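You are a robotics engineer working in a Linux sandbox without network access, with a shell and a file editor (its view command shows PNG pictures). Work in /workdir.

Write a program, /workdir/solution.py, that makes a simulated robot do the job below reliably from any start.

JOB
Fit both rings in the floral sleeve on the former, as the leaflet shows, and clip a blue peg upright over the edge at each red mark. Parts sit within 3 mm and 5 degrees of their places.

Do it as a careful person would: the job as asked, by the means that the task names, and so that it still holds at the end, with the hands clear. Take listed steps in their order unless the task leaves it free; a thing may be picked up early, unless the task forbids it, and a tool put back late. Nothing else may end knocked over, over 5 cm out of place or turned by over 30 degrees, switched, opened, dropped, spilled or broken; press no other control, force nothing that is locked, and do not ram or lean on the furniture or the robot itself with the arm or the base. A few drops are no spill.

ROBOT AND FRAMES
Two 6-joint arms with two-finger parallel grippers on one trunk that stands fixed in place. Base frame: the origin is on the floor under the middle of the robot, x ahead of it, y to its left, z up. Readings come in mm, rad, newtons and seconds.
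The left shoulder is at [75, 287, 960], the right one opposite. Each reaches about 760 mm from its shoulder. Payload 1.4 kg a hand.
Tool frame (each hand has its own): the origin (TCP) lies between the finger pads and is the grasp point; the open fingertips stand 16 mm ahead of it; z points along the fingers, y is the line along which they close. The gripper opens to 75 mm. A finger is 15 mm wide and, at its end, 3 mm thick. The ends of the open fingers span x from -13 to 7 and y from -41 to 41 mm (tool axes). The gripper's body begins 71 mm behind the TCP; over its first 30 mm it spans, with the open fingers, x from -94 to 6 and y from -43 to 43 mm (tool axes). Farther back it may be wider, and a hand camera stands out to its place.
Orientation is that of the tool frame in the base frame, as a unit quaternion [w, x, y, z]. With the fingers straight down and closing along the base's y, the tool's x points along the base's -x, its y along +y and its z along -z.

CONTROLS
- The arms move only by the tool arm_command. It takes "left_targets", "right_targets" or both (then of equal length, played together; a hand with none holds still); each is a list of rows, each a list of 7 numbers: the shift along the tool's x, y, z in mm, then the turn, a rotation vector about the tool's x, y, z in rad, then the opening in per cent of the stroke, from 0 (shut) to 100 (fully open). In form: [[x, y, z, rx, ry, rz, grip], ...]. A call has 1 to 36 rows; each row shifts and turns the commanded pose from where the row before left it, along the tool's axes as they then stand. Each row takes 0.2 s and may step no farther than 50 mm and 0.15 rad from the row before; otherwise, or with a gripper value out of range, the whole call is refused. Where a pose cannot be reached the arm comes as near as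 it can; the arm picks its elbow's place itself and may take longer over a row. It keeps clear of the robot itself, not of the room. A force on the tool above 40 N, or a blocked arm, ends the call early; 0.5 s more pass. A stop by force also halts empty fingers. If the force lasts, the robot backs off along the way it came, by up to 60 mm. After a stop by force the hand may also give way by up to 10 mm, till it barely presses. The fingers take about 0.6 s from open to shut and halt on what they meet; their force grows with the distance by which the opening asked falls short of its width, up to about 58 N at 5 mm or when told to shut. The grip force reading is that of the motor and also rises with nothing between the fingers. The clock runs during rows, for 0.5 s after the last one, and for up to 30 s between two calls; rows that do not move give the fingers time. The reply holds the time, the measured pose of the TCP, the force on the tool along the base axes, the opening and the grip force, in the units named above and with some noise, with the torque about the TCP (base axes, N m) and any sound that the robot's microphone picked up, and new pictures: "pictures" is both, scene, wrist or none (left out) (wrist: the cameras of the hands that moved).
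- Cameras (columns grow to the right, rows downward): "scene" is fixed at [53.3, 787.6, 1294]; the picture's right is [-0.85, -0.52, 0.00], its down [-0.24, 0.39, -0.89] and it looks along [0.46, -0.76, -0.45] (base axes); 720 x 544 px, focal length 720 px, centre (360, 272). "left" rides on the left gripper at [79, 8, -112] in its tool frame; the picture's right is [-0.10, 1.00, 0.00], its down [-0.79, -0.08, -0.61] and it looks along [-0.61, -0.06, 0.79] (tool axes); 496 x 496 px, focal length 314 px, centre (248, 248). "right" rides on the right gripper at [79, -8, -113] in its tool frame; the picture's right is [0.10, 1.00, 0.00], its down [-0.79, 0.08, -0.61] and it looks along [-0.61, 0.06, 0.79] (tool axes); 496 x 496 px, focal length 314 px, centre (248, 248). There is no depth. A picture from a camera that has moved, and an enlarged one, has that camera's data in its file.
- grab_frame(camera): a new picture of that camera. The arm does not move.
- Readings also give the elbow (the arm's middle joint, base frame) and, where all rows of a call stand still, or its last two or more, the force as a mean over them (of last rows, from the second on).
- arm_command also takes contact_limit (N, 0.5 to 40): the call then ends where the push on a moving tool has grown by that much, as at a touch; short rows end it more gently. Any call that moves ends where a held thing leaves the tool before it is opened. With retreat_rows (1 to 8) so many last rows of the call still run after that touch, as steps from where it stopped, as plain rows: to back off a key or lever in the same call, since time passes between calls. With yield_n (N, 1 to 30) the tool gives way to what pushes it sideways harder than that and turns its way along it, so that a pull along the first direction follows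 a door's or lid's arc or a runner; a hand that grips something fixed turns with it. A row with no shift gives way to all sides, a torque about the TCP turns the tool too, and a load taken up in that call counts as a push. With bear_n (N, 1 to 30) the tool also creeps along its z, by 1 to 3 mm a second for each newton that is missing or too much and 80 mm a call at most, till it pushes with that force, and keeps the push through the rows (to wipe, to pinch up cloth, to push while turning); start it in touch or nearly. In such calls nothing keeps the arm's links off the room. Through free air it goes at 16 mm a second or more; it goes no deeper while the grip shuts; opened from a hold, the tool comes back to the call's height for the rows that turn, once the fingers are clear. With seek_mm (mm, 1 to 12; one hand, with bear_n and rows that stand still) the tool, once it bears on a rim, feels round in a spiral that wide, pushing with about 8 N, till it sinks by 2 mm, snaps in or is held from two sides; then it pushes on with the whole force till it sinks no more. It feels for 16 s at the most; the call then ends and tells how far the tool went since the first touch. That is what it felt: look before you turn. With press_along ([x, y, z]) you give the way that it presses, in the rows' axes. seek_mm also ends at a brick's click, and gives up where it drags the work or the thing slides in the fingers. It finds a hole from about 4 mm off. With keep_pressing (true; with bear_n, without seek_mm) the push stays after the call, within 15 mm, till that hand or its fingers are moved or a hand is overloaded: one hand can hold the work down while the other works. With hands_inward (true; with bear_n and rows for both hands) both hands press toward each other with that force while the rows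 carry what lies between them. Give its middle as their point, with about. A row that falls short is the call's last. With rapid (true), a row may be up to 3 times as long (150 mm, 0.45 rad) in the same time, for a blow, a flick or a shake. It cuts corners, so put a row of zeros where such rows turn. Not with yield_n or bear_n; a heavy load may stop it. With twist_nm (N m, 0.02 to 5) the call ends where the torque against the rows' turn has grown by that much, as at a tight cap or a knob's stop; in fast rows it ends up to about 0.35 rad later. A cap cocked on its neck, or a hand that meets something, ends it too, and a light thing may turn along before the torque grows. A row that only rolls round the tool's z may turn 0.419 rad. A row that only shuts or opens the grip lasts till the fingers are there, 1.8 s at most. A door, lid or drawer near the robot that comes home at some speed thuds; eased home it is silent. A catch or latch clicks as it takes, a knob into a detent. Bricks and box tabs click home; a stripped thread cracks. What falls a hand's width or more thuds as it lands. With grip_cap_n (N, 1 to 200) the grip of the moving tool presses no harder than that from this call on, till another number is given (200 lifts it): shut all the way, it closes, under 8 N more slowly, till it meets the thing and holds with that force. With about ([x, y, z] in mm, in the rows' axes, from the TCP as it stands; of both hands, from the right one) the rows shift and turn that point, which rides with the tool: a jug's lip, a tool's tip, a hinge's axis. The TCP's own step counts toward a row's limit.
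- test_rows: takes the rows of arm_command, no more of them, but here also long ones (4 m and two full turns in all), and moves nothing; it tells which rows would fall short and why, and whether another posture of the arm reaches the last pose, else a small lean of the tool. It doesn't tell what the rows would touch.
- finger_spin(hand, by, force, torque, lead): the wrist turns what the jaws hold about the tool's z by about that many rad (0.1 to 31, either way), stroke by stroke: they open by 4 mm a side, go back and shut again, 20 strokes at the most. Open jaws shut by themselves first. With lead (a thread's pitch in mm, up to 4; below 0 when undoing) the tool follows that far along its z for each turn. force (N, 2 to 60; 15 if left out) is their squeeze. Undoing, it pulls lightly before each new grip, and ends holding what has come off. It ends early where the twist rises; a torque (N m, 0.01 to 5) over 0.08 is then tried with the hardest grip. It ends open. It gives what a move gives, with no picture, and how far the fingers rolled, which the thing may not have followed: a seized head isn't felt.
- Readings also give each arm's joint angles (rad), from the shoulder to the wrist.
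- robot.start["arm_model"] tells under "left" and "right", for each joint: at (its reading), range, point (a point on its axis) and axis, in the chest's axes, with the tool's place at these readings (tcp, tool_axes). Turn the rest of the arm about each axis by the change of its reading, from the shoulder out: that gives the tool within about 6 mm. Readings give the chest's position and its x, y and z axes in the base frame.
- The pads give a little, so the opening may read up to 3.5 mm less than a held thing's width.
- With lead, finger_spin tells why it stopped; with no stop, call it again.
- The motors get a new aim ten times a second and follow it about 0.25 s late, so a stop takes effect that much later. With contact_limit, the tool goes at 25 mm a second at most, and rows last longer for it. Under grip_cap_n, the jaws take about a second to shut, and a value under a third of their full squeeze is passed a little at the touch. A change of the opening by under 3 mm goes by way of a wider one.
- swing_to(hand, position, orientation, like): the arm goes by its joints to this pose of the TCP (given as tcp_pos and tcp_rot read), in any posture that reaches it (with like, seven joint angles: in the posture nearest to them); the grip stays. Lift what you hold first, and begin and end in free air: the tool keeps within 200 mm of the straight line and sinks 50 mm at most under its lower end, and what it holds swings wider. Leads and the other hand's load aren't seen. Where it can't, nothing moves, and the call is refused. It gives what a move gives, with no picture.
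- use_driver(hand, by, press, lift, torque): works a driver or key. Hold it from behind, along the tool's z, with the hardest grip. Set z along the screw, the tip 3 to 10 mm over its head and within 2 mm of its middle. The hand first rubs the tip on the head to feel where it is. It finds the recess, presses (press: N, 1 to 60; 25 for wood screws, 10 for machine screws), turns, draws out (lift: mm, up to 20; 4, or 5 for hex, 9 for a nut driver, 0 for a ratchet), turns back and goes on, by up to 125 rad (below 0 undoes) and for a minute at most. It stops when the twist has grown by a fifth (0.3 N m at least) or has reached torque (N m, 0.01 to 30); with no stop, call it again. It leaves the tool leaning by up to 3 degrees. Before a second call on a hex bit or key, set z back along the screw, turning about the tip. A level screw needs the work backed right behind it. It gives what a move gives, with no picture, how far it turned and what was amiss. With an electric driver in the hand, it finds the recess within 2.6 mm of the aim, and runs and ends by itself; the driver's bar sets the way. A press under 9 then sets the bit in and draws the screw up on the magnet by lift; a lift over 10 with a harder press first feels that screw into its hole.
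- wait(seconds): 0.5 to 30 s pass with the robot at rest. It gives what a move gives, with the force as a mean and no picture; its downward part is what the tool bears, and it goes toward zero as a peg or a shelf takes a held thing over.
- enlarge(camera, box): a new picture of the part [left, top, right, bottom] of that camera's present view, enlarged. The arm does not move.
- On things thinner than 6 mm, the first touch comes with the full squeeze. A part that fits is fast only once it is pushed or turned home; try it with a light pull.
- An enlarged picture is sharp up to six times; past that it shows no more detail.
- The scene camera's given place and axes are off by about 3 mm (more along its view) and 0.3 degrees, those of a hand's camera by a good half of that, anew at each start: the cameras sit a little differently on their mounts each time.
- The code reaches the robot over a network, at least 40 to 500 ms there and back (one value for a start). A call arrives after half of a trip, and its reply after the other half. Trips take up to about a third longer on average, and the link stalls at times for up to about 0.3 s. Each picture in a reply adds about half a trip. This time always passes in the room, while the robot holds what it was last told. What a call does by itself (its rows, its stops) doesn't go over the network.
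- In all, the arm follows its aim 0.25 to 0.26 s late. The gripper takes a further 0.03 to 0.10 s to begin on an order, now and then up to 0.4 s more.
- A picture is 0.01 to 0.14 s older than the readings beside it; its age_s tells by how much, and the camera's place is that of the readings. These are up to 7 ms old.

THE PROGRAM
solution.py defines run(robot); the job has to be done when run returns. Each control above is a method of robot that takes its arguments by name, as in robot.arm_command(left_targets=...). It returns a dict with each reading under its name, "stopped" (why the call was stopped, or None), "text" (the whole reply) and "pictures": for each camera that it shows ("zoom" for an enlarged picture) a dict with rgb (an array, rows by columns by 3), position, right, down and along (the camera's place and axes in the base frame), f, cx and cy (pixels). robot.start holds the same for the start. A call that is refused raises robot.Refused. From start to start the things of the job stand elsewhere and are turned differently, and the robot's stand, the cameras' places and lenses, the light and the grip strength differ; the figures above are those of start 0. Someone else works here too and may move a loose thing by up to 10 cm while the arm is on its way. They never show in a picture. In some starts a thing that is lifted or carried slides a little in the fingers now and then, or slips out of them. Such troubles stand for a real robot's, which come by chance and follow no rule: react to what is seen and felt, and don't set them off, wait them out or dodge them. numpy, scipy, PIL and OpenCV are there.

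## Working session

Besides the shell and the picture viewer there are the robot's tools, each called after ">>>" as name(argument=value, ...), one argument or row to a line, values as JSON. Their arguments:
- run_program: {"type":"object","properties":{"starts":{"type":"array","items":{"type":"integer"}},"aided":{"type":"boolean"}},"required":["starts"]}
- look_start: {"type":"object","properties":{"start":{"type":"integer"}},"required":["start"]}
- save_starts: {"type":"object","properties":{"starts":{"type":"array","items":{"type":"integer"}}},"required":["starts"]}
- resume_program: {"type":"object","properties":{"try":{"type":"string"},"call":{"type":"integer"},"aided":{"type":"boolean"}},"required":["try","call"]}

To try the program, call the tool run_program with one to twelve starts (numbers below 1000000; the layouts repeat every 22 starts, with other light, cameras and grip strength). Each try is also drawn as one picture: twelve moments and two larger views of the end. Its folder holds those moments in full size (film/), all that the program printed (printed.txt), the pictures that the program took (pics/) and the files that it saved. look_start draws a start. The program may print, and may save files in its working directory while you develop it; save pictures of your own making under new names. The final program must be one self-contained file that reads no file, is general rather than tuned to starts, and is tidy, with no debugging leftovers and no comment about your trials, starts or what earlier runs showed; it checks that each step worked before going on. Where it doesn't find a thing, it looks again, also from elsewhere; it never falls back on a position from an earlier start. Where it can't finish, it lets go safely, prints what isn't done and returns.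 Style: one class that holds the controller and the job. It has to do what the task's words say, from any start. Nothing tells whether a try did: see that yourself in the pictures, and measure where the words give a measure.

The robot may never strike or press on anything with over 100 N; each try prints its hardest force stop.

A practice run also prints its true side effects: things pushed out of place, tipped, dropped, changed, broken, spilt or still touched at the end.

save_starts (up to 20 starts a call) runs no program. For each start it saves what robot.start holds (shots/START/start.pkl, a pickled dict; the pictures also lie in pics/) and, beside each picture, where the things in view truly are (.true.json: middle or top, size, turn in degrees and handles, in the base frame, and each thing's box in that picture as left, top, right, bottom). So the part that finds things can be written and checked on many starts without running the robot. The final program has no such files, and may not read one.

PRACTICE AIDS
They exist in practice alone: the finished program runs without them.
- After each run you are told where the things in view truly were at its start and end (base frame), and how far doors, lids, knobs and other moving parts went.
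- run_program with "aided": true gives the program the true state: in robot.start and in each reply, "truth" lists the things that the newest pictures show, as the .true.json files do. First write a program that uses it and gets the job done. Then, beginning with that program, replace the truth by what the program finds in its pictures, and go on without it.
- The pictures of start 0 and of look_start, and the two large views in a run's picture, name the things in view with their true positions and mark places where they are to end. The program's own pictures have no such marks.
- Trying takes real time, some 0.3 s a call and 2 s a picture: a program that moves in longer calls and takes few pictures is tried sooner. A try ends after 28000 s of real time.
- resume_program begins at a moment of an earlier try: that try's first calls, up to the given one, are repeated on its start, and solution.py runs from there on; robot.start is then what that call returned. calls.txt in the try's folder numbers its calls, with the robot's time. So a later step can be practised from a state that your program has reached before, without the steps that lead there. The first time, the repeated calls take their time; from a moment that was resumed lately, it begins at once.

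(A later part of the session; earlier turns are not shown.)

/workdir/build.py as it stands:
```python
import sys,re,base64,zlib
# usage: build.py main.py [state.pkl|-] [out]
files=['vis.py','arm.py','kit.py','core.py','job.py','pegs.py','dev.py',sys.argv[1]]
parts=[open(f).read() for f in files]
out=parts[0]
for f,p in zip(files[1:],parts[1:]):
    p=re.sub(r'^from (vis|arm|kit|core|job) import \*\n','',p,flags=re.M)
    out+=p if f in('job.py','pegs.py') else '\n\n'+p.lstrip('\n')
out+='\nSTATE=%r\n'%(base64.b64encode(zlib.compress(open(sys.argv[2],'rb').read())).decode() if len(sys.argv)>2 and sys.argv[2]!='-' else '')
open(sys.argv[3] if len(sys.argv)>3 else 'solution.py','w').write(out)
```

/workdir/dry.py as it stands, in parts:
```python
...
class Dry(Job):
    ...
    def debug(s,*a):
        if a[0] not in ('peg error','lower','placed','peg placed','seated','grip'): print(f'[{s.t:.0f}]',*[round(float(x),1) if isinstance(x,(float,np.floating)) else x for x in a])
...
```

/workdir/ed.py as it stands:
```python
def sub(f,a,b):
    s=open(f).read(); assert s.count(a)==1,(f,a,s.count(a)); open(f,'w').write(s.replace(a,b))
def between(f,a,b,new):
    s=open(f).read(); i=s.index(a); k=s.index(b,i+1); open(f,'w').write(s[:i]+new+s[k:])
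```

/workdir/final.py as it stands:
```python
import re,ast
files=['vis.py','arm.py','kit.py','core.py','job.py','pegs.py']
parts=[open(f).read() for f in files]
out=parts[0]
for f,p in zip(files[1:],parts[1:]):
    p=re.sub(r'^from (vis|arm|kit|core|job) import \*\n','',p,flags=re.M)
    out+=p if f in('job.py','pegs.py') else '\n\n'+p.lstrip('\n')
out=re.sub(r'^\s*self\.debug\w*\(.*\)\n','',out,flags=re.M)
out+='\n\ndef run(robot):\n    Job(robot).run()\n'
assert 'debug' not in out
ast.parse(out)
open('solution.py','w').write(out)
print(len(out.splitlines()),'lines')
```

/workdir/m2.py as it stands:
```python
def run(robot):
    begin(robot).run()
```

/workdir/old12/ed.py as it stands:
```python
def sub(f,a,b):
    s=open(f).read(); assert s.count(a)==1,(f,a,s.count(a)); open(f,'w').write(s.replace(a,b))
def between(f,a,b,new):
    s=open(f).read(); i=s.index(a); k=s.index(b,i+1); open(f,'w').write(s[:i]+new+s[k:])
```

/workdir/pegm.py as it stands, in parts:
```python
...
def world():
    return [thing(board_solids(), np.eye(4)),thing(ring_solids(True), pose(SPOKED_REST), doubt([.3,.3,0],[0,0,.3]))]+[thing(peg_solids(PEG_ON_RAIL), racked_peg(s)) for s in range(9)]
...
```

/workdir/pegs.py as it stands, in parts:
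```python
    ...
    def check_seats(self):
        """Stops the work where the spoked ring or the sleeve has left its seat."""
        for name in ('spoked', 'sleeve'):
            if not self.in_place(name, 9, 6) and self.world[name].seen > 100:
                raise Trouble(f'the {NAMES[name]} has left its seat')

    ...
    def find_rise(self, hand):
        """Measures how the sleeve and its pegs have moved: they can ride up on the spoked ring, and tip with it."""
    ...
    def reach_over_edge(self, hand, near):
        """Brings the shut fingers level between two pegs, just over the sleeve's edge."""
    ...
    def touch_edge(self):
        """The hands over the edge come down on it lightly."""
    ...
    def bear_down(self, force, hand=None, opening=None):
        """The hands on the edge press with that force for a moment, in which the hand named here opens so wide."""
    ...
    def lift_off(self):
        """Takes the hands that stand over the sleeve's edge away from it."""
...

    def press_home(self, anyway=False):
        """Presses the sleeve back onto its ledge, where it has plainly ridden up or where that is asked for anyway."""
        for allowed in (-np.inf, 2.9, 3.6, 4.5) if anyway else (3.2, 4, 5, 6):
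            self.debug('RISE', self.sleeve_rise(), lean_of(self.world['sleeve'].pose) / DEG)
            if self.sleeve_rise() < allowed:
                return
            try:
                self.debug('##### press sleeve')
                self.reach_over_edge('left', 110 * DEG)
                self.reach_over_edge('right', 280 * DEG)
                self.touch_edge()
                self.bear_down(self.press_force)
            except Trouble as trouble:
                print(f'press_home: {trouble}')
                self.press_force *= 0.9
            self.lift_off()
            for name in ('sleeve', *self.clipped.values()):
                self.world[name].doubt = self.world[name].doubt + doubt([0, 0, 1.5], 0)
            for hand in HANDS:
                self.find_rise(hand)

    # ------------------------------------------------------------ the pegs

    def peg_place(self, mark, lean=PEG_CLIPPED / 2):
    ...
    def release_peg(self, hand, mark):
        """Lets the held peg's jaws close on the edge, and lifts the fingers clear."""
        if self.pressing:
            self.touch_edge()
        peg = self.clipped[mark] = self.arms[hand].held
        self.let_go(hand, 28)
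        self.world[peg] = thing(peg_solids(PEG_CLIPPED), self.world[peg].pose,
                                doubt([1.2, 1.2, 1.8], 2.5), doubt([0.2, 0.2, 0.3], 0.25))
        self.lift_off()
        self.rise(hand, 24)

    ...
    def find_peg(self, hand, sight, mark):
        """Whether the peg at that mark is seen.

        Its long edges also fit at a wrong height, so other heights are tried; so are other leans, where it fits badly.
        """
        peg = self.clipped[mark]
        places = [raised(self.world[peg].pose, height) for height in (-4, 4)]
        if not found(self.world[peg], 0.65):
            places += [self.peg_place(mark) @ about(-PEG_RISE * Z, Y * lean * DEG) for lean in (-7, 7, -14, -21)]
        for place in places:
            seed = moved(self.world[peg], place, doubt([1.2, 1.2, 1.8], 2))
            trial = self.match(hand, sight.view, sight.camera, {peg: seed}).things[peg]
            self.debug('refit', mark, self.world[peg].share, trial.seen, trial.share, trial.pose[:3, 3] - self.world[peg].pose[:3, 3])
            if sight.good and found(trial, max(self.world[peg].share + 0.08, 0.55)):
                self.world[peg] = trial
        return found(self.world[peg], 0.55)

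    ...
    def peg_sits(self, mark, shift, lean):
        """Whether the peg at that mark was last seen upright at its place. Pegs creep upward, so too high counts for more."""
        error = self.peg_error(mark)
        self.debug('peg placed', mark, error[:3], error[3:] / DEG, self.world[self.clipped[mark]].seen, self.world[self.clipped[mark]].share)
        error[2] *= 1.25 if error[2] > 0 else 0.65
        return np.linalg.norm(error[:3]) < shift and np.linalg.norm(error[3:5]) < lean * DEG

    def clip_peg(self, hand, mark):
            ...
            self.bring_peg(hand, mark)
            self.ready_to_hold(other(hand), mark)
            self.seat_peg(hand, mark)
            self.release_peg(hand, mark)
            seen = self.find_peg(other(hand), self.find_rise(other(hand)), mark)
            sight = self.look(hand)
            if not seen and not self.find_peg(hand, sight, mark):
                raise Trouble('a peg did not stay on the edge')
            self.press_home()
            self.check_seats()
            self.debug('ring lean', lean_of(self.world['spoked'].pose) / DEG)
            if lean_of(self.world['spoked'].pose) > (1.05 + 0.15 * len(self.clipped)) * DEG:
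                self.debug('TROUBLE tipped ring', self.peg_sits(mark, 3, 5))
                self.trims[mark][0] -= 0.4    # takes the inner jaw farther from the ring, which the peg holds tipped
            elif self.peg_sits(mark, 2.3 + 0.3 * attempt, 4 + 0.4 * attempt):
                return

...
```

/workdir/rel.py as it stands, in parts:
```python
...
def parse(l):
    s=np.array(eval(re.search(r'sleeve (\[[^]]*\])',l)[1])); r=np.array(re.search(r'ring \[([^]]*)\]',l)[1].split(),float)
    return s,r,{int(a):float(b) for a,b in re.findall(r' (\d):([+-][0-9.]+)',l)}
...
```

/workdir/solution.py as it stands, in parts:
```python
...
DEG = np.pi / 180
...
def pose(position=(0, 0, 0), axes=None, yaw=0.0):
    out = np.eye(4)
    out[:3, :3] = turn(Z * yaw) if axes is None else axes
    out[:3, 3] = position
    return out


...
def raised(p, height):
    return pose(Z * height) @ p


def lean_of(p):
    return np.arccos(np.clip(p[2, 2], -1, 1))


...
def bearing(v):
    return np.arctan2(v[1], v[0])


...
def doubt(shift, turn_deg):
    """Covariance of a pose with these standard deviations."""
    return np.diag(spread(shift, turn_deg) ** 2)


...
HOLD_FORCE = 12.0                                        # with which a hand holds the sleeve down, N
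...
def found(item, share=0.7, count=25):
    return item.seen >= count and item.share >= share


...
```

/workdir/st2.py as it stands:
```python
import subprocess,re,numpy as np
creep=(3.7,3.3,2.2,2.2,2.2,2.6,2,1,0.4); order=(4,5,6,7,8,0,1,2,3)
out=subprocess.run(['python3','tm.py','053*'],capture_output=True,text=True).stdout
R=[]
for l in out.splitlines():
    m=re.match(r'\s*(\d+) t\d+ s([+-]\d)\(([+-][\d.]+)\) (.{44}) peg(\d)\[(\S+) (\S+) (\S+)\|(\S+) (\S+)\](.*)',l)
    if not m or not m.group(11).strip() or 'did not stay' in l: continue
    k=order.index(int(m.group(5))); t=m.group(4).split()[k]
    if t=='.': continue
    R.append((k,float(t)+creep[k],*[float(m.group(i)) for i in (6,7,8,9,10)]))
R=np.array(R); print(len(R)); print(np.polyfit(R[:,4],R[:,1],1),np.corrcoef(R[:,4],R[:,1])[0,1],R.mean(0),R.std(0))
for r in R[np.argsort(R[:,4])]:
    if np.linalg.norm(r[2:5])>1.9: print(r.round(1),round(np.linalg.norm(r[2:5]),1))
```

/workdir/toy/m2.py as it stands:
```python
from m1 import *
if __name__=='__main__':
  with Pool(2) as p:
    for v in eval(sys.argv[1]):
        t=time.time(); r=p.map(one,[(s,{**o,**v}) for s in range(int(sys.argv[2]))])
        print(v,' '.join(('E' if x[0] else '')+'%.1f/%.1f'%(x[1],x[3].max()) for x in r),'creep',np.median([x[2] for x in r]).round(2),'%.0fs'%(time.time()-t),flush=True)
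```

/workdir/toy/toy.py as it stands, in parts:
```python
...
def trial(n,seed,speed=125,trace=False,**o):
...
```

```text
truly, at the start (base frame, mm): plain ring middle [429.0, 235.0, 767.0], turned -90.0 degrees; floral sleeve middle [534.0, 80.0, 807.0], turned -90.0 degrees; spoked ring middle [529.0, -350.0, 773.0], turned -90.0 degrees; blue peg middle [362.0, -246.0, 806.0], turned 0.0 degrees; blue peg middle [362.0, -277.0, 806.0], turned 0.0 degrees; blue peg middle [362.0, -308.0, 806.0], turned 0.0 degrees; blue peg middle [362.0, -339.0, 806.0], turned 0.0 degrees; blue peg middle [362.0, -432.0, 806.0], turned 0.0 degrees; blue peg middle [362.0, -463.0, 806.0], turned 0.0 degrees; blue peg middle [362.0, -494.0, 806.0], turned 0.0 degrees; blue peg lever middle [354.0, -494.0, 803.0], turned to 9.7 degrees (shut 0.0, open 15.0); blue peg lever middle [354.0, -463.0, 803.0], turned to 9.7 degrees (shut 0.0, open 15.0); blue peg lever middle [354.0, -432.0, 803.0], turned to 9.7 degrees (shut 0.0, open 15.0); blue peg lever middle [354.0, -401.0, 803.0], turned to 9.7 degrees (shut 0.0, open 15.0); blue peg lever middle [354.0, -370.0, 803.0], turned to 9.7 degrees (shut 0.0, open 15.0); blue peg lever middle [354.0, -246.0, 803.0], turned to 9.7 degrees (shut 0.0, open 15.0)
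truly, at the end (base frame, mm): floral sleeve middle [533.0, -108.0, 830.0], turned -130.0 degrees; spoked ring middle [533.0, -109.0, 888.0], turned -90.0 degrees; blue peg middle [473.0, -160.0, 906.0], turned -43.0 degrees; blue peg middle [606.0, -135.0, 905.0], turned 51.0 degrees; blue peg middle [520.0, -32.0, 905.0], turned 63.0 degrees; blue peg middle [472.0, -59.0, 905.0], turned 56.0 degrees; blue peg middle [572.0, -41.0, 906.0], turned 66.0 degrees; blue peg middle [606.0, -83.0, 907.0], turned 68.0 degrees; blue peg middle [572.0, -176.0, 905.0], turned 23.0 degrees; blue peg middle [519.0, -185.0, 905.0], turned -3.0 degrees; blue peg middle [454.0, -109.0, 914.0], turned 84.0 degrees; blue peg lever middle [521.0, -39.0, 902.0], turned to 12.9 degrees (shut 0.0, open 15.0); blue peg lever middle [478.0, -64.0, 903.0], turned to 13.1 degrees (shut 0.0, open 15.0); blue peg lever middle [568.0, -48.0, 903.0], turned to 11.1 degrees (shut 0.0, open 15.0); blue peg lever middle [480.0, -155.0, 903.0], turned to 11.5 degrees (shut 0.0, open 15.0); blue peg lever middle [462.0, -109.0, 911.0], turned to 9.8 degrees (shut 0.0, open 15.0)
truly, parts that move: blue peg lever turns from 0 (shut) to 15 (open) degrees: 9.7 at the start, 9.6 to 9.7 on the way, 9.6 at the end; blue peg lever turns from 0 (shut) to 15 (open) degrees: 9.7 at the start, 9.6 to 9.7 on the way, 9.6 at the end; blue peg lever turns from 0 (shut) to 15 (open) degrees: 9.7 at the start, 9.6 to 9.7 on the way, 9.6 at the end; blue peg lever turns from 0 (shut) to 15 (open) degrees: 9.7 at the start, 9.5 to 9.7 on the way, 9.5 at the end; blue peg lever turns from 0 (shut) to 15 (open) degrees: 9.7 at the start, 9.5 to 9.7 on the way, 9.5 at the end; blue peg lever turns from 0 (shut) to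 15 (open) degrees: 9.7 at the start, 9.5 to 9.7 on the way, 9.5 at the end; blue peg lever turns from 0 (shut) to 15 (open) degrees: 9.7 at the start, 9.5 to 9.7 on the way, 9.5 at the end; blue peg lever turns from 0 (shut) to 15 (open) degrees: 9.7 at the start, 9.5 to 9.7 on the way, 9.5 at the end
clip_peg: a peg does not get down over the edge
clip_peg: a peg does not get down over the edge
Not done: the peg at mark 5 sits amiss.

start 107: the program ran to its end; ended at 894 s after 616 calls; force stops 0; side effects: none; picture: runs/055_start107/film.png
truly, at the start (base frame, mm): plain ring middle [529.0, 285.0, 767.0], turned -90.0 degrees; floral sleeve middle [634.0, 130.0, 807.0], turned -90.0 degrees; spoked ring middle [629.0, -300.0, 773.0], turned -90.0 degrees; blue peg middle [462.0, -196.0, 806.0], turned 0.0 degrees; blue peg middle [462.0, -227.0, 806.0], turned 0.0 degrees; blue peg middle [462.0, -258.0, 806.0], turned 0.0 degrees; blue peg middle [462.0, -289.0, 806.0], turned 0.0 degrees; blue peg middle [462.0, -320.0, 806.0], turned 0.0 degrees; blue peg middle [462.0, -351.0, 806.0], turned 0.0 degrees; blue peg middle [462.0, -382.0, 806.0], turned 0.0 degrees; blue peg middle [462.0, -413.0, 806.0], turned 0.0 degrees; blue peg middle [462.0, -444.0, 806.0], turned 0.0 degrees; blue peg lever middle [454.0, -258.0, 803.0], turned to 9.7 degrees (shut 0.0, open 15.0); blue peg lever middle [454.0, -289.0, 803.0], turned to 9.7 degrees (shut 0.0, open 15.0); blue peg lever middle [454.0, -227.0, 803.0], turned to 9.7 degrees (shut 0.0, open 15.0); blue peg lever middle [454.0, -320.0, 803.0], turned to 9.7 degrees (shut 0.0, open 15.0)
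truly, at the end (base frame, mm): floral sleeve middle [634.0, -58.0, 830.0], turned -130.0 degrees; spoked ring middle [635.0, -59.0, 888.0], turned -91.0 degrees; blue peg middle [575.0, -109.0, 905.0], turned 130.0 degrees; blue peg middle [707.0, -87.0, 905.0], turned -99.0 degrees; blue peg middle [621.0, 18.0, 905.0], turned 33.0 degrees; blue peg middle [575.0, -8.0, 905.0], turned 61.0 degrees; blue peg middle [675.0, 8.0, 906.0], turned -15.0 degrees; blue peg middle [708.0, -34.0, 907.0], turned -61.0 degrees; blue peg middle [673.0, -127.0, 905.0], turned -151.0 degrees; blue peg middle [619.0, -135.0, 906.0], turned 162.0 degrees; blue peg middle [556.0, -59.0, 905.0], turned 94.0 degrees; blue peg lever middle [581.0, -13.0, 903.0], turned to 13.2 degrees (shut 0.0, open 15.0); blue peg lever middle [622.0, 10.0, 903.0], turned to 12.9 degrees (shut 0.0, open 15.0); blue peg lever middle [564.0, -59.0, 903.0], turned to 12.5 degrees (shut 0.0, open 15.0); blue peg lever middle [581.0, -104.0, 902.0], turned to 11.5 degrees (shut 0.0, open 15.0); blue peg lever middle [671.0, 1.0, 904.0], turned to 11.3 degrees (shut 0.0, open 15.0)
truly, parts that move: blue peg lever turns from 0 (shut) to 15 (open) degrees: 9.7 at the start, 9.6 to 9.7 on the way, 9.6 at the end; blue peg lever turns from 0 (shut) to 15 (open) degrees: 9.7 at the start, 9.6 to 9.7 on the way, 9.6 at the end; blue peg lever turns from 0 (shut) to 15 (open) degrees: 9.7 at the start, 9.5 to 9.7 on the way, 9.5 at the end; blue peg lever turns from 0 (shut) to 15 (open) degrees: 9.7 at the start, 9.6 to 9.7 on the way, 9.6 at the end; blue peg lever turns from 0 (shut) to 15 (open) degrees: 9.7 at the start, 9.5 to 9.7 on the way, 9.5 at the end; blue peg lever turns from 0 (shut) to 15 (open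) degrees: 9.7 at the start, 9.5 to 9.7 on the way, 9.5 at the end; blue peg lever turns from 0 (shut) to 15 (open) degrees: 9.5 at the start, 9.5 to 9.5 on the way, 9.5 at the end; blue peg lever turns from 0 (shut) to 15 (open) degrees: 9.5 at the start, 9.5 to 9.5 on the way, 9.5 at the end
Done.
```

```bash
cd /workdir && for s in 75 105 95; do python3 tm.py "055_start$s" | cut -c1-220; done; for d in runs/055_start*; do echo -n "${d#runs/} "; grep "ring lean" $d/log.txt | awk '{printf "%s ",$NF}'; echo; done; python3 tm.py '055*' | cut -c1-150 | awk '/^==/{printf "%s",$2} /end/{print}'
```

```text
== 055_start75
  163 t173 s+0(+1.1) -5.5   .    .    .    .    .    .    .    .  peg4[-0.6 +2.2 -2.1|-2 +1] turn +0.9 -0.5
  195 t201 s+0(+1.0) -3.5   .    .    .    .    .    .    .    .  peg4[-1.3 +0.5 +0.5|-1 -0] +1.7 -0.6
  228 t251 s+0(+1.4) -2.5 -2.5   .    .    .    .    .    .    .  peg5[-1.5 +0.8 -2.6|-2 +5] turn +0.5
  258 t278 s+0(+1.2) -2.5 -2.5   .    .    .    .    .    .    .  peg5[-1.9 -0.8 -3.1|-2 +5] -1.3 -0.2
  293 t309 s+1(-0.8) -2.5 -1.5   .    .    .    .    .    .    .  peg5[-0.6 +0.3 +2.0|-0 -1] -2.4 -0.9
  318 t341 s+1(-1.1) -2.5 -1.5 -1.5   .    .    .    .    .    .  peg6[+0.1 +0.3 +0.1|+2 +1] +2.2 +0.4
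  366 t406 s+0(+0.4) -2.5 -1.5 -1.5 -0.5   .    .    .    .    .  peg7[-1.8 -0.9 +0.6|+3 -2] turn hold +2.0 -0.1
  411 t470 s+1(+1.3) -1.5 -1.5 -0.5 -0.5 -1.5   .    .    .    .  peg8[-3.1 +2.6 -0.2|-5 -2] turn turn -0.5
  455 t509 s+0(+1.5) -2.5 -1.5 -0.5 +1.5 +3.5   .    .    .    .  peg8[-3.0 +0.2 -0.0|-6 -1] TROUBLE a peg is not in its place TROUBLE a peg is not in its place +0.8
  473 t527 s+0(+1.5) -2.5 -1.5 +0.5 +2.5 +3.5   .    .    .    .  peg4[-1.4 +0.8 +0.9|-1 -1] TROUBLE tipped ring False TROUBLE a peg is not in its place TROUBLE a peg is not in its place
  473 t527 s+0(+1.5) -2.5 -1.5 +0.5 +2.5 +3.5   .    .    .    .  peg5[-0.3 -0.1 +0.5|+1 -3]
  473 t527 s+0(+1.5) -2.5 -1.5 +0.5 +2.5 +3.5   .    .    .    .  peg6[-0.3 -2.6 -0.7|+3 -0]
  473 t527 s+0(+1.5) -2.5 -1.5 +0.5 +2.5 +3.5   .    .    .    .  peg7[-12.9 -1.6 +1.3|+1 -27]
  473 t527 s+0(+1.5) -2.5 -1.5 +0.5 +2.5 +3.5   .    .    .    .  peg8[-10.2 -1.9 -1.4|+3 -23]
       end s+0(+1.5) -2.5 -1.5 +0.5 +2.5 +3.5   .    .    .    .  
== 055_start105
  160 t169 s+0(+1.0) -3.5   .    .    .    .    .    .    .    .  peg4[-0.7 +0.4 -0.2|-1 +0] turn +0.1
  204 t231 s+0(-0.2) -2.5 -3.5   .    .    .    .    .    .    .  peg5[+0.1 +0.1 -0.7|-1 +0] turn hold +0.2
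  232 t270 s+0(+0.8) -2.5 -3.5 -2.5   .    .    .    .    .    .  peg6[-0.6 -0.3 -0.7|-0 +0] +2.5 +0.1
  270 t325 s+0(+1.0) -2.5 -2.5 -1.5 -2.5   .    .    .    .    .  peg7[-0.3 +0.3 -1.0|+0 +1] turn hold -0.5
  326 t402 s+1(+0.9) -1.5 -2.5 -1.5 -1.5 -2.5   .    .    .    .  peg8[+0.6 +1.2 +4.7|-0 +1] turn turn hold +0.3
  362 t446 s+1(+0.8) -1.5 -1.5 -0.5 -1.5 -3.5   .    .    .    .  peg8[+0.8 -1.7 -6.5|+1 +1] hold +2.0 +0.5
  396 t485 s+1(+0.9) -1.5 -1.5 -0.5 -1.5 -3.5   .    .    .    .  peg8[+0.6 -0.2 -4.0|-1 +1] hold +0.4
  426 t534 s+1(+1.3) -0.5 -1.5 -0.5 -1.5 -2.5 -0.5   .    .    .  peg0[+0.0 +0.6 +1.1|-1 +1] hold +0.8
  473 t598 s+1(+0.7) +0.5 -0.5 +0.5 -0.5 -2.5 -0.5 -1.5   .    .  peg1[+0.4 +0.3 -0.1|-1 +1] turn hold -1.0 -0.4
  584 t744 s+3(+2.2) +0.5 +0.5 +0.5 +0.5 -0.5 +2.5 +1.5 +0.5   .  peg2[+2.4 -0.5 +0.2|-1 +1] turn turn hold +0.5 +17.0 TROUBLE a peg does not get down over the edge hold -1.7 +17.2 TROUBLE a peg does not get down over th
  624 t791 s+3(+3.1) +1.5 +0.5 +1.5 +1.5 +0.5 +2.5 +1.5 +0.5   .  peg2[+0.8 -1.7 +3.4|-3 +0] hold -2.3 -1.6 +0.6
  676 t864 s+1(+2.7) +2.5 +0.5 +0.5 +0.5 -0.5 +1.5 +1.5 -1.5   .  peg2[+0.2 -0.3 -0.8|-1 +1] hold -0.5 PRESS
  709 t914 s+1(+1.9) +3.5 +1.5 +0.5 +0.5 -0.5 +1.5 +1.5 -1.5 -0.5 peg3[+0.4 +1.3 -0.3|-2 +1] hold -0.7
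       end s+1(+1.3) +8.5 +0.5 -0.5 -0.5 -0.5 +1.5 +0.5 -0.5 -0.5  PRESS
== 055_start95
  165 t224 s+0(+0.6) -3.5   .    .    .    .    .    .    .    .  peg4[-0.6 -1.3 +1.2|+0 +0] turn +1.4 +0.9
  211 t304 s+0(+0.1) -2.5 -1.5   .    .    .    .    .    .    .  peg5[-1.3 +0.2 +0.7|-0 -1] turn hold -1.8 +1.0
  239 t349 s+0(+1.0) -2.5 -1.5 -1.5   .    .    .    .    .    .  peg6[-0.3 +0.1 +1.2|+0 -1] +0.8
  277 t417 s+0(+0.8) -2.5 -1.5 -0.5 -2.5   .    .    .    .    .  peg7[-1.0 +1.2 -0.4|+0 -1] turn hold -0.2
  326 t500 s+1(+0.5) -1.5 -0.5 -0.5 +1.5 -1.5   .    .    .    .  peg8[+0.2 +0.0 +0.2|+0 -1] turn hold +1.2 +1.1
  368 t574 s+1(+1.1) -1.5 -0.5 -0.5 +2.5 -1.5 -3.5   .    .    .  peg0[+0.4 +1.8 -0.8|+0 +1] hold +1.7 -0.2
  423 t663 s+1(+1.5) +0.5 +0.5 +0.5 +2.5 -1.5 -2.5 -1.5   .    .  peg1[+0.7 +1.7 -0.2|-0 +1] turn hold +0.4
  467 t743 s+2(+1.8) +0.5 +0.5 +0.5 +3.5 +0.5 -0.5 +0.5 +0.5   .  peg2[-0.1 -1.0 +0.5|-0 -1] turn hold -0.3
  516 t827 s+2(+2.8) +1.5 +1.5 +1.5 +3.5 -0.5 -1.5 -0.5 +0.5 +0.5 peg3[-0.9 +0.8 -0.2|-1 +1] hold SURPRISE left [-1.96  5.31 -2.11] [-0.59  0.35  0. +1.2 +0.9
       end s+1(+1.9) +0.5 +0.5 +0.5 +2.5 -0.5 -1.5 +0.5 +0.5 +0.5  PRESS
055_start102 0.61 0.4 0.22 0.13 0.11 0.55 0.41 0.46 0.77 0.6 
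055_start104 0.28 0.31 0.45 0.07 0.3 0.21 0.37 0.67 0.47 
055_start105 0.46 0.23 0.25 0.15 0.1 0.08 0.18 0.34 0.54 0.57 0.76 0.19 0.34 
055_start107 0.91 0.36 0.29 0.37 0.09 0.11 0.27 0.69 0.72 0.41 
055_start75 0.38 0.93 0.52 0.5 0.03 0.08 1.22 1.62 3.35 
055_start89 0.25 0.3 0.43 0.07 0.05 0.07 0.25 0.31 0.56 0.31 
055_start90 0.43 0.36 0.23 0.25 0.35 0.24 0.42 0.79 0.29 
055_start91 0.49 0.34 0.4 0.07 0.15 0.25 0.31 0.28 0.28 
055_start93 0.44 0.43 0.17 0.2 0.11 0.33 0.28 0.47 0.49 0.52 0.32 
055_start95 0.26 0.18 0.29 0.16 0.33 0.33 0.29 0.82 0.15 
055_start97 0.32 0.09 0.21 0.93 0.38 0.4 0.51 0.44 0.45 
055_start98 0.62 0.15 0.36 0.23 0.15 0.31 0.47 0.49 0.65 0.4 
055_start102       end s+1(+0.3) -0.5 +1.5 -0.5 +0.5 +0.5 +1.5 +0.5 -0.5 -1.5  PRESS
055_start104       end s+1(+0.3) -1.5 -0.5 -0.5 +0.5 -0.5 +0.5 -0.5 +0.5 +0.5  PRESS
055_start105       end s+1(+1.3) +8.5 +0.5 -0.5 -0.5 -0.5 +1.5 +0.5 -0.5 -0.5  PRESS
055_start107       end s+1(+1.1) -0.5 -0.5 +0.5 -0.5 -0.5 +1.5 +0.5 -0.5 -0.5  PRESS
055_start75       end s+0(+1.5) -2.5 -1.5 +0.5 +2.5 +3.5   .    .    .    .  
055_start89       end s+1(+0.2) +0.5 +1.5 +1.5 -0.5 -1.5 +0.5 -0.5 -1.5 -1.5  PRESS
055_start90       end s+1(+0.8) +0.5 -0.5 +0.5 +0.5 -1.5 +0.5 +0.5 -0.5 -0.5  PRESS
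055_start91       end s+1(+0.4) +0.5 +1.5 +1.5 +0.5 +0.5 +0.5 +1.5 -0.5 +1.5  PRESS
055_start93       end s+1(-1.3) +0.5 -0.5 -0.5 +0.5 -1.5 +1.5 +0.5 +0.5 -1.5  PRESS
055_start95       end s+1(+1.9) +0.5 +0.5 +0.5 +2.5 -0.5 -1.5 +0.5 +0.5 +0.5  PRESS
055_start97       end s+1(+0.2) -0.5 -0.5 -0.5 +0.5 -0.5 +0.5 +1.5 -1.5 -1.5  PRESS
055_start98       end s+1(+0.1) +0.5 -0.5 -0.5 -0.5 -0.5 +0.5 +0.5 -0.5 +0.5  PRESS
```

```bash
cd /workdir && sed -i "s/'053\*'/'05[345]*'/; s/np.linalg.norm(r\[2:5\])>1.9/np.linalg.norm(r[2:5]*[1,1,1.25 if r[4]>0 else .65])>2.3 or abs(r[1])>2.4/" st2.py && python3 st2.py; grep "^\[32[56] \|^\[36[12] \|^\[39[56] " runs/055_start105/log.txt | grep "refit\| L[0-9]" | cut -c1-190
```

```text
319
[0.67856098 0.44098744] 0.7134000537852545 [ 3.85266458e+00  4.39498433e-01  1.63009404e-02  1.99686520e-01
 -2.19435737e-03 -5.42319749e-01  3.00940439e-01] [2.56335108 1.10799647 0.70793805 0.78921009 1.16488387 1.00652835
 0.96507949]
[ 4.  -1.3  0.8 -1.7 -6.5  1.   1. ] 6.8
[ 4.  -1.3  0.6 -0.2 -4.  -1.   1. ] 4.0
[ 1.   0.8 -1.9 -0.8 -3.1 -2.   5. ] 3.7
[ 3.   0.7 -1.5 -0.6 -2.9  3.  -1. ] 3.3
[ 1.   0.8 -1.5  0.8 -2.6 -2.   5. ] 3.1
[ 3.   0.7 -0.6  2.1 -2.4  2.   5. ] 3.2
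[ 0.  -1.8  0.2  1.9 -2.3 -1.   1. ] 3.0
[ 4.  -1.3  1.4 -1.5 -2.2 -1.   1. ] 3.0
[ 0.  -1.8 -0.6  2.2 -2.1 -2.   1. ] 3.1
[ 4.  -1.3  1.  -1.7 -1.9  0.   1. ] 2.7
[ 4.   1.7 -1.9  2.3 -0.5 -3.  -4. ] 3.0
[ 4.   0.7 -3.1  2.6 -0.2 -5.  -2. ] 4.1
[ 4.   5.7 -3.   0.2 -0.  -6.  -1. ] 3.0
[ 7.   1.5  2.4 -0.5  0.2 -1.   1. ] 2.5
[ 2.   1.7 -1.7  1.4  0.8  0.  -0. ] 2.3
[ 3.   2.7 -1.9  0.7  1.1 -2.  -2. ] 2.3
[ 6.   2.5  0.2 -0.2  1.2 -1.   1. ] 1.2
[ 3.   0.7 -0.3  2.   1.2 -1.   0. ] 2.4
[ 2.   1.7 -0.5  2.   1.5 -1.  -1. ] 2.5
[ 4.   2.7 -0.6 -0.3  1.5  0.  -0. ] 1.6
[ 6.   1.5  0.5 -1.2  1.6 -0.   1. ] 2.1
[ 6.   1.5  0.3 -1.7  1.8 -0.   1. ] 2.5
[ 6.   2.5  0.5  1.3  1.9 -1.   1. ] 2.4
[ 6.   2.5  0.4 -0.6  1.9 -1.   0. ] 2.0
[ 8.   1.9  0.5 -0.4  2.  -1.   0. ] 2.1
[ 1.   1.8 -0.6  0.3  2.  -0.  -1. ] 2.1
[ 6.   2.5  0.3 -0.3  2.1 -0.   1. ] 2.1
[ 7.   0.5  1.6  0.1  2.7 -1.   2. ] 3.1
[ 7.   1.5  0.8 -1.7  3.4 -3.   0. ] 3.9
[ 4.  -0.3  0.6  1.2  4.7 -0.   1. ] 4.9
[ 4.   6.7 -4.2  1.8  4.8 -5.  -2. ] 6.6
[ 0.   8.2 -1.9  1.3  5.7  3.  -0. ] 6.1
[325 t402]   L103r sc0.53 [0.  0.2 0. ][-0. -0. -0.] board:110/0.85 former:331/0.79 2:484/0.61
[325 t402]   L104r sc0.67 [ 0. -0. -0.][-0.  -0.1  0. ] board:111/0.86 former:313/0.82 sleeve:256/0.92 spoked:336/0.86 8:47/0.79 0:37/0.95 7:34/0.91 6:74/0.96 1:46/0.61
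[325 t402] refit 8 0.61 43 0.65 [ 0.6  -0.28 -5.29]
[325 t402] refit 8 0.61 52 0.73 [-0.13  0.05  3.21]
[325 t402] refit 8 0.73 44 0.5 [ 0.02 -2.67 -5.25]
[325 t402] refit 8 0.73 48 0.67 [ 1.32  2.16 -6.75]
[325 t402] refit 8 0.73 47 0.15 [ 1.52 -6.11 -4.82]
[325 t402] refit 8 0.73 49 0.14 [ 2.   -9.03 -5.28]
[326 t402]   L105l sc0.57 [-0.1 -0.1 -0.4][-0.   0.2 -0. ] former:57/0.79 sleeve:61/0.80 spoked:192/0.82 0:56/0.89 7:57/0.60 6:55/0.69 1:79/0.42
[326 t402]   L106l sc0.60 [-2.   0.  -0.4][0.1 0.2 0. ] former:57/0.82 sleeve:61/0.89 spoked:194/0.81 0:59/0.97 7:57/0.72 6:53/0.94 1:88/0.42
[361 t446]   L115r sc0.54 [-0.1  0.2  0.3][-0.  0. -0.] board:109/0.85 former:307/0.85 2:538/0.59
[361 t446]   L116r sc0.67 [0.  0.  0.1][-0.  0. -0.] board:109/0.91 former:313/0.84 sleeve:256/0.93 spoked:333/0.87 8:49/0.86 0:38/0.89 7:47/0.81 6:79/0.94 1:43/0.63
[361 t446] refit 8 0.63 41 0.78 [ 0.52 -0.14 -4.56]
[361 t446] refit 8 0.78 43 0.67 [-0.63 -0.23  4.86]
[361 t446] refit 8 0.78 41 0.63 [-1.42 -3.19  5.46]
[361 t446] refit 8 0.78 49 0.71 [0.3  2.08 6.52]
[361 t446] refit 8 0.78 43 0.56 [-2.27 -5.33  6.99]
[361 t446] refit 8 0.78 44 0.16 [ 0.51 -9.61  5.19]
[362 t446]   L117l sc0.62 [-0.1 -0.2 -0.3][-0.   0.2 -0. ] former:50/0.72 sleeve:57/0.95 spoked:182/0.85 0:51/0.90 7:56/0.70 6:55/0.78 1:59/0.73
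[395 t485]   L125r sc0.53 [-0.  -0.1  0.4][-0.   0.  -0.1] board:110/0.87 former:335/0.79 2:495/0.58
[395 t485]   L126r sc0.67 [-0.  -0.3  0.3][ 0.  0. -0.] board:110/0.88 former:316/0.83 sleeve:257/0.92 spoked:338/0.86 8:48/0.85 0:37/0.86 7:37/0.76 6:81/0.96 1:46/0.63
[395 t485] refit 8 0.63 41 0.73 [ 0.54 -0.12 -4.3 ]
[395 t485] refit 8 0.73 51 0.69 [-0.86  0.45  8.27]
[395 t485] refit 8 0.73 41 0.54 [-1.62 -3.58  3.42]
[395 t485] refit 8 0.73 53 0.58 [-0.72  1.76  7.23]
[395 t485] refit 8 0.73 45 0.16 [ 0.11 -7.13  3.84]
[395 t485] refit 8 0.73 47 0.15 [  1.19 -10.29   3.75]
[396 t485]   L127l sc0.62 [-0.3 -0.1 -0.4][ 0.1  0.1 -0.1] former:59/0.76 sleeve:62/0.87 spoked:189/0.87 0:54/0.85 7:53/0.68 6:52/0.92 1:60/0.70
```

```bash
cd /workdir && mkdir -p old14 && cp kit.py pegs.py old14/ && cat > e3.py <<'E'
from ed import *
sub('pegs.py','''        peg = self.clipped[mark]
        places = [raised(''','''        peg = self.clipped[mark]
        least = max(self.world[peg].share + 0.2, 0.55)
        places = [raised(''')
sub('pegs.py','''            if sight.good and found(trial, max(self.world[peg].share + 0.08, 0.55)):
                self.world[peg] = trial
''','''            if sight.good and found(trial, least):
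                self.world[peg], least = trial, trial.share
''')
sub('pegs.py','self.peg_sits(mark, 2.3 + 0.3 * attempt, 4 + 0.4 * attempt)','self.peg_sits(mark, 3.2 + 0.3 * attempt, 5 + 0.4 * attempt)')
sub('pegs.py','''    # ------------------------------------------------------------ the pegs
''','''    def level_ring(self):
        """Presses the spoked ring down on the right, where the left hand's hold has levered it up there."""
        ring = self.world['spoked']
        high = bearing(-ring.pose[:3, 2]) % (2 * np.pi)
        self.debug('high side', high / DEG, lean_of(ring.pose) / DEG)
        if lean_of(ring.pose) > 0.65 * DEG and 200 * DEG < high < 330 * DEG:
            self.debug('##### press sleeve ring')
            self.reach_over_edge('right', np.clip(high, 250 * DEG, 280 * DEG))
            self.touch_edge()
            self.bear_down(HOLD_FORCE)
            self.lift_off()
            self.world['spoked'].doubt = self.world['spoked'].doubt + doubt([0.3, 0.3, 1], [1.2, 1.2, 0])
            self.find_rise('left')

    # ------------------------------------------------------------ the pegs
''')
sub('pegs.py','''            self.press_home()
            self.check_seats()
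''','''            if len(self.clipped) == 4:
                self.level_ring()
            self.press_home()
            self.check_seats()
''')
# a failed press must not set off a re-pinch: one helper for both presses
sub('pegs.py','''            try:
                self.debug('##### press sleeve')
                self.reach_over_edge('left', 110 * DEG)
                self.reach_over_edge('right', 280 * DEG)
                self.touch_edge()
                self.bear_down(self.press_force)
            except Trouble as trouble:
                print(f'press_home: {trouble}')
                self.press_force *= 0.9
            self.lift_off()
''','''            self.debug('##### press sleeve')
            self.press(self.press_force, left=110 * DEG, right=280 * DEG)
''')
sub('pegs.py','''    def press_home(self''','''    def press(self, force, **bearings):
        """The hands named press on the sleeve's edge near these bearings, and leave it again."""
        try:
            for hand, near in bearings.items():
                self.reach_over_edge(hand, near)
            self.touch_edge()
            self.bear_down(force)
        except Trouble as trouble:
            print(f'press: {trouble}')
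            self.press_force *= 0.9
        self.lift_off()

    def press_home(self''')
sub('pegs.py','''            self.reach_over_edge('right', np.clip(high, 250 * DEG, 280 * DEG))
            self.touch_edge()
            self.bear_down(HOLD_FORCE)
            self.lift_off()
''','''            self.press(HOLD_FORCE, right=np.clip(high, 250 * DEG, 280 * DEG))
''')
E
python3 e3.py && cp pegs.py pegs.keep && sed -i 's/if lean_of(ring.pose) > 0.65 \* DEG and 200 \* DEG < high < 330 \* DEG:/if (high := 260 * DEG):/' pegs.py && python3 build.py m2.py && cp pegs.keep pegs.py && timeout 200 python3 dry.py 04 > /tmp/dry.txt 2>&1; grep -A12 "high side" /tmp/dry.txt | cut -c1-140; tail -2 /tmp/dry.txt; python3 final.py && grep -n "0.65 \* DEG" solution.py
```

```text
[311] high side 180.0 0.0
[311] RISE 0.0 0.0
[311] ring lean 0.0
[311] ##### turn_former right 0 3.5
[311] ##### turn_former left 0 2.1
[315] turn left 0 -160.0 120.0 52.0
[315] NEAR left [30, 30, 30, 30, 30, 30, 30, 30, 30, 26, 20, 17, 25, 26, 8] attempt turn_former travel
[324] NEAR left [-5, -5, -3, -3, 0, -7, -9, -8, -4, -4, -10, -10, -10] run attempt turn_former
[327] NEAR left [-10, -9, -8] attempt turn_former rise
[329] ##### clip_peg left 8
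[329] fetch left 1 44.0 -85.0
[329] NEAR left [30, 26, 26, 30, 30, 30, 30, 30, 30, 30, 30, 30, 10] lift_peg straddle_peg travel
[335] straddled [-0.19 -0.19  1.  ]
--
[301] high side 180.0 0.0
[301] RISE 0.0 0.0
[301] ring lean 0.0
[301] ##### turn_former right 0 3.0
[301] turn right 0 -160.0 170.0 52.0
[301] NEAR right [27, 26, 25, 28, 30, 29, 8] attempt turn_former travel
[310] NEAR right [-4, -4, -4, -3, 0] run attempt turn_former
[312] NEAR right [-3, -1, 0] attempt turn_former rise
[313] ##### turn_former left 0 2.2
[317] turn left 0 170.0 125.0 64.0
[326] NEAR left [-2, -3, -3, -3, 1, -7, -9] run attempt turn_former
[329] NEAR left [-7, -7, -7] attempt turn_former rise
[330] ##### clip_peg right 8
Done.
time 621.7000000000006 looks 116 calls 223 cpu 9.453782403000002
2073 lines
1766:        if lean_of(ring.pose) > 0.65 * DEG and 200 * DEG < high < 330 * DEG:
```

```bash
cd /workdir && sed -i 's/if lean_of(ring.pose) > 0.65 \* DEG and 200 \* DEG < high < 330 \* DEG:/if (high := 260 * DEG):/' pegs.py && python3 build.py m2.py && timeout 200 python3 dry.py 04 > /tmp/dry.txt 2>&1; cp pegs.keep pegs.py; grep -A9 "high side" /tmp/dry.txt | cut -c1-140; tail -2 /tmp/dry.txt; python3 final.py && grep -c "0.65 \* DEG" solution.py; grep -c ":=" solution.py; sed -n 1,24p solution.py; grep -n "#" solution.py | grep -v -- "-----" | cut -c1-170 | tail -32; awk 'length>130' solution.py | wc -l
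```

```text
[311] high side 180.0 0.0
[311] ##### press sleeve ring
[315] press place right 60.0 129.4 111.0 21.4
[326] RISE 0.0 0.0
[326] ring lean 0.0
[326] ##### turn_former right 0 3.5
[326] ##### turn_former left 0 2.1
[326] turn left 0 -160.0 120.0 52.0
[326] NEAR left [30, 30, 30, 30, 30, 30, 30, 30, 30, 26, 20, 17, 25, 26, 8] attempt turn_former travel
[336] NEAR left [-5, -5, -3, -3, 0, -7, -9, -8, -4, -4, -10, -10, -10] run attempt turn_former
--
[301] high side 180.0 0.0
[301] ##### press sleeve ring
[305] press place right 60.1 103.4 89.0 21.4
[317] RISE 0.0 0.0
[317] ring lean 0.0
[317] ##### turn_former right 0 3.0
[317] turn right 0 -160.0 170.0 52.0
[317] NEAR right [30, 30, 30, 30, 30, 30, 30, 30, 30, 30, 28, 23, 8] attempt turn_former travel
[326] NEAR right [-4, -4, -4, -3, -3] run attempt turn_former
[328] NEAR right [-3, -1, 0] attempt turn_former rise
Done.
time 637.4000000000007 looks 118 calls 228 cpu 10.065444801999998
2073 lines
1
0
from types import SimpleNamespace as Rec

import cv2
import numpy as np
from scipy.linalg import block_diag
from scipy.spatial import ConvexHull
from scipy.spatial.transform import Rotation

cv2.setNumThreads(1)
DEG = np.pi / 180
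X, Y, Z = np.eye(3)


# ---------------------------------------------------------------- poses (4 x 4 matrices)

def unit(v):
    return v / np.maximum(np.linalg.norm(v, axis=-1, keepdims=True), 1e-9)


def turn(vector):
    """Rotation matrix of a rotation vector."""
    x, y, z = vector
    angle = np.sqrt(x * x + y * y + z * z)
    if angle < 1e-9:
553:    x, y = unit(np.array([x, y])) * (upper + fore - max(spare, 3))    # the elbow is never quite straightened
581:# The board's frame lies on its top face, in the middle of the former's nest. Lengths are in mm.
583:RING = 71.5                      # radius of both rings, to the middle of the wire
591:PEG_JAW, PEG_HANDLE = 40.0, 33.0               # from the pivot to either end
592:PEG_ON_RAIL, PEG_CLIPPED, PEG_OPEN = np.array([9.7, 11, 14.7]) * DEG    # angles between its halves
593:PEG_RISE = 25.0                                # from the clipped edge up to the pivot
594:PEG_CREEP = (4.3, 3.3, 2.2, 2.2, 2.2, 2.6, 2, 1, 0.4)    # how far each peg in turn rides up while the later ones are fitted
595:PEG_HOVER = 22.0                               # the height over its place at which a peg is lined up
596:JAWS = pose(-Z * 30)                           # the part of a peg that is lined up, and how closely (mm, degrees)
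598:RAIL_END = -400.0                              # the last place for a peg along the rail
600:SEAT = 130.4                                   # height of the spoked ring's wire in the notches
601:HOME = {'plain': LEDGE + 1.5, 'sleeve': LEDGE, 'spoked': SEAT}    # heights at which the parts lie on the former
602:CORNER = np.array([6.5, 0, 16.0])              # the lowest point of leaning fingers, in the tool's frame
603:DRAWN_BACK = pose(-Z * 65)                     # a step back along the fingers that takes them clear of the shade
724:FRICTION = np.array([3.4, 17, 8, 9.5, 5, 5.3]) * 1e-3    # how far each joint trails its command, rad
725:SOFT_STEP = np.array([2, 1.5, 6, 9, 2.5, 2]) * 1e-3      # a joint trails less in steps smaller than this, rad
726:PLAY = np.array([4, 1, 1, 1, 2, 2]) * 1e-3               # half the play between motor and link, rad
727:LOST = np.array([2.6, 0, 0, 0, 0, 0]) * 1e-3             # how much of that a link is first taken to lag by, rad
728:STIFFNESS = np.array([80, 80, 80, 10, 10, 10]) * 1e3     # of the joints, N mm a rad
729:RUN_UP = 0.016                                           # a turn in which the shoulder is sure to break loose, rad
730:HOLD_FORCE = 12.0                                        # with which a hand holds the sleeve down, N
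731:BOARD_HEIGHT = 750.0                                     # a first guess at a table top; the pictures correct it
754:        self.turning = 0                       # a turn of the former that has not been measured yet
755:        self.press_force = 22.0                # with which each hand presses the sleeve down, N
756:        self.pressing = {}                     # the places on the sleeve's edge over which hands stand to press
757:        self.trims = {}                        # by mark, how far a peg's aim is shifted from the usual
758:        self.rested = True                     # whether the readings are those of arms that have come to rest
958:            shift, spin = step[:3, 3].round(1), rotvec(step[:3, :3]).round(3)    # the robot rounds finer rows
1177:        # A thing's size in the picture tells little of how far off it is.
1454:        allowance = -1.7 * self.outward(hand, np.eye(4))    # the hand strays outward as it sinks
1947:        self.trims.setdefault(mark, Z * 0.7 * (hand == 'left'))    # the left hand's pegs end lower while the right presses
1971:                self.trims[mark][0] -= 0.4    # takes the inner jaw farther from the ring, which the peg holds tipped
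2
```

```bash
cd /workdir && cat > e4.py <<'E'
from ed import *
s=open('vis.py').read()
open('vis.py','w').write('''"""Assembles the lampshade on its former: plain ring, sleeve, spoked ring, then a peg at each red mark.

The hands' cameras fit edge models of the kit to their pictures, which locates the parts and corrects the arms' readings.
"""
'''+s)
E
python3 e4.py && python3 final.py && python3 -c "
import ast,builtins,re
src=open('solution.py').read(); t=ast.parse(src)
import solution as S
names=[n.name for n in ast.walk(t) if isinstance(n,ast.FunctionDef)]
print('unused',[n for n in names if len(re.findall(r'\b'+n+r'\b',src))<2])
print('unused consts',[n for n in dir(S) if n.isupper() and len(re.findall(r'\b'+n+r'\b',src))<2])
print('classes',[n.name for n in t.body if isinstance(n,ast.ClassDef)], 'open(' in src, 'truth' in src)
" && cp solution.py final_v1.py
```

```text
2077 lines
unused ['__init__']
unused consts ['X']
classes ['Trouble', 'Job'] False False
```

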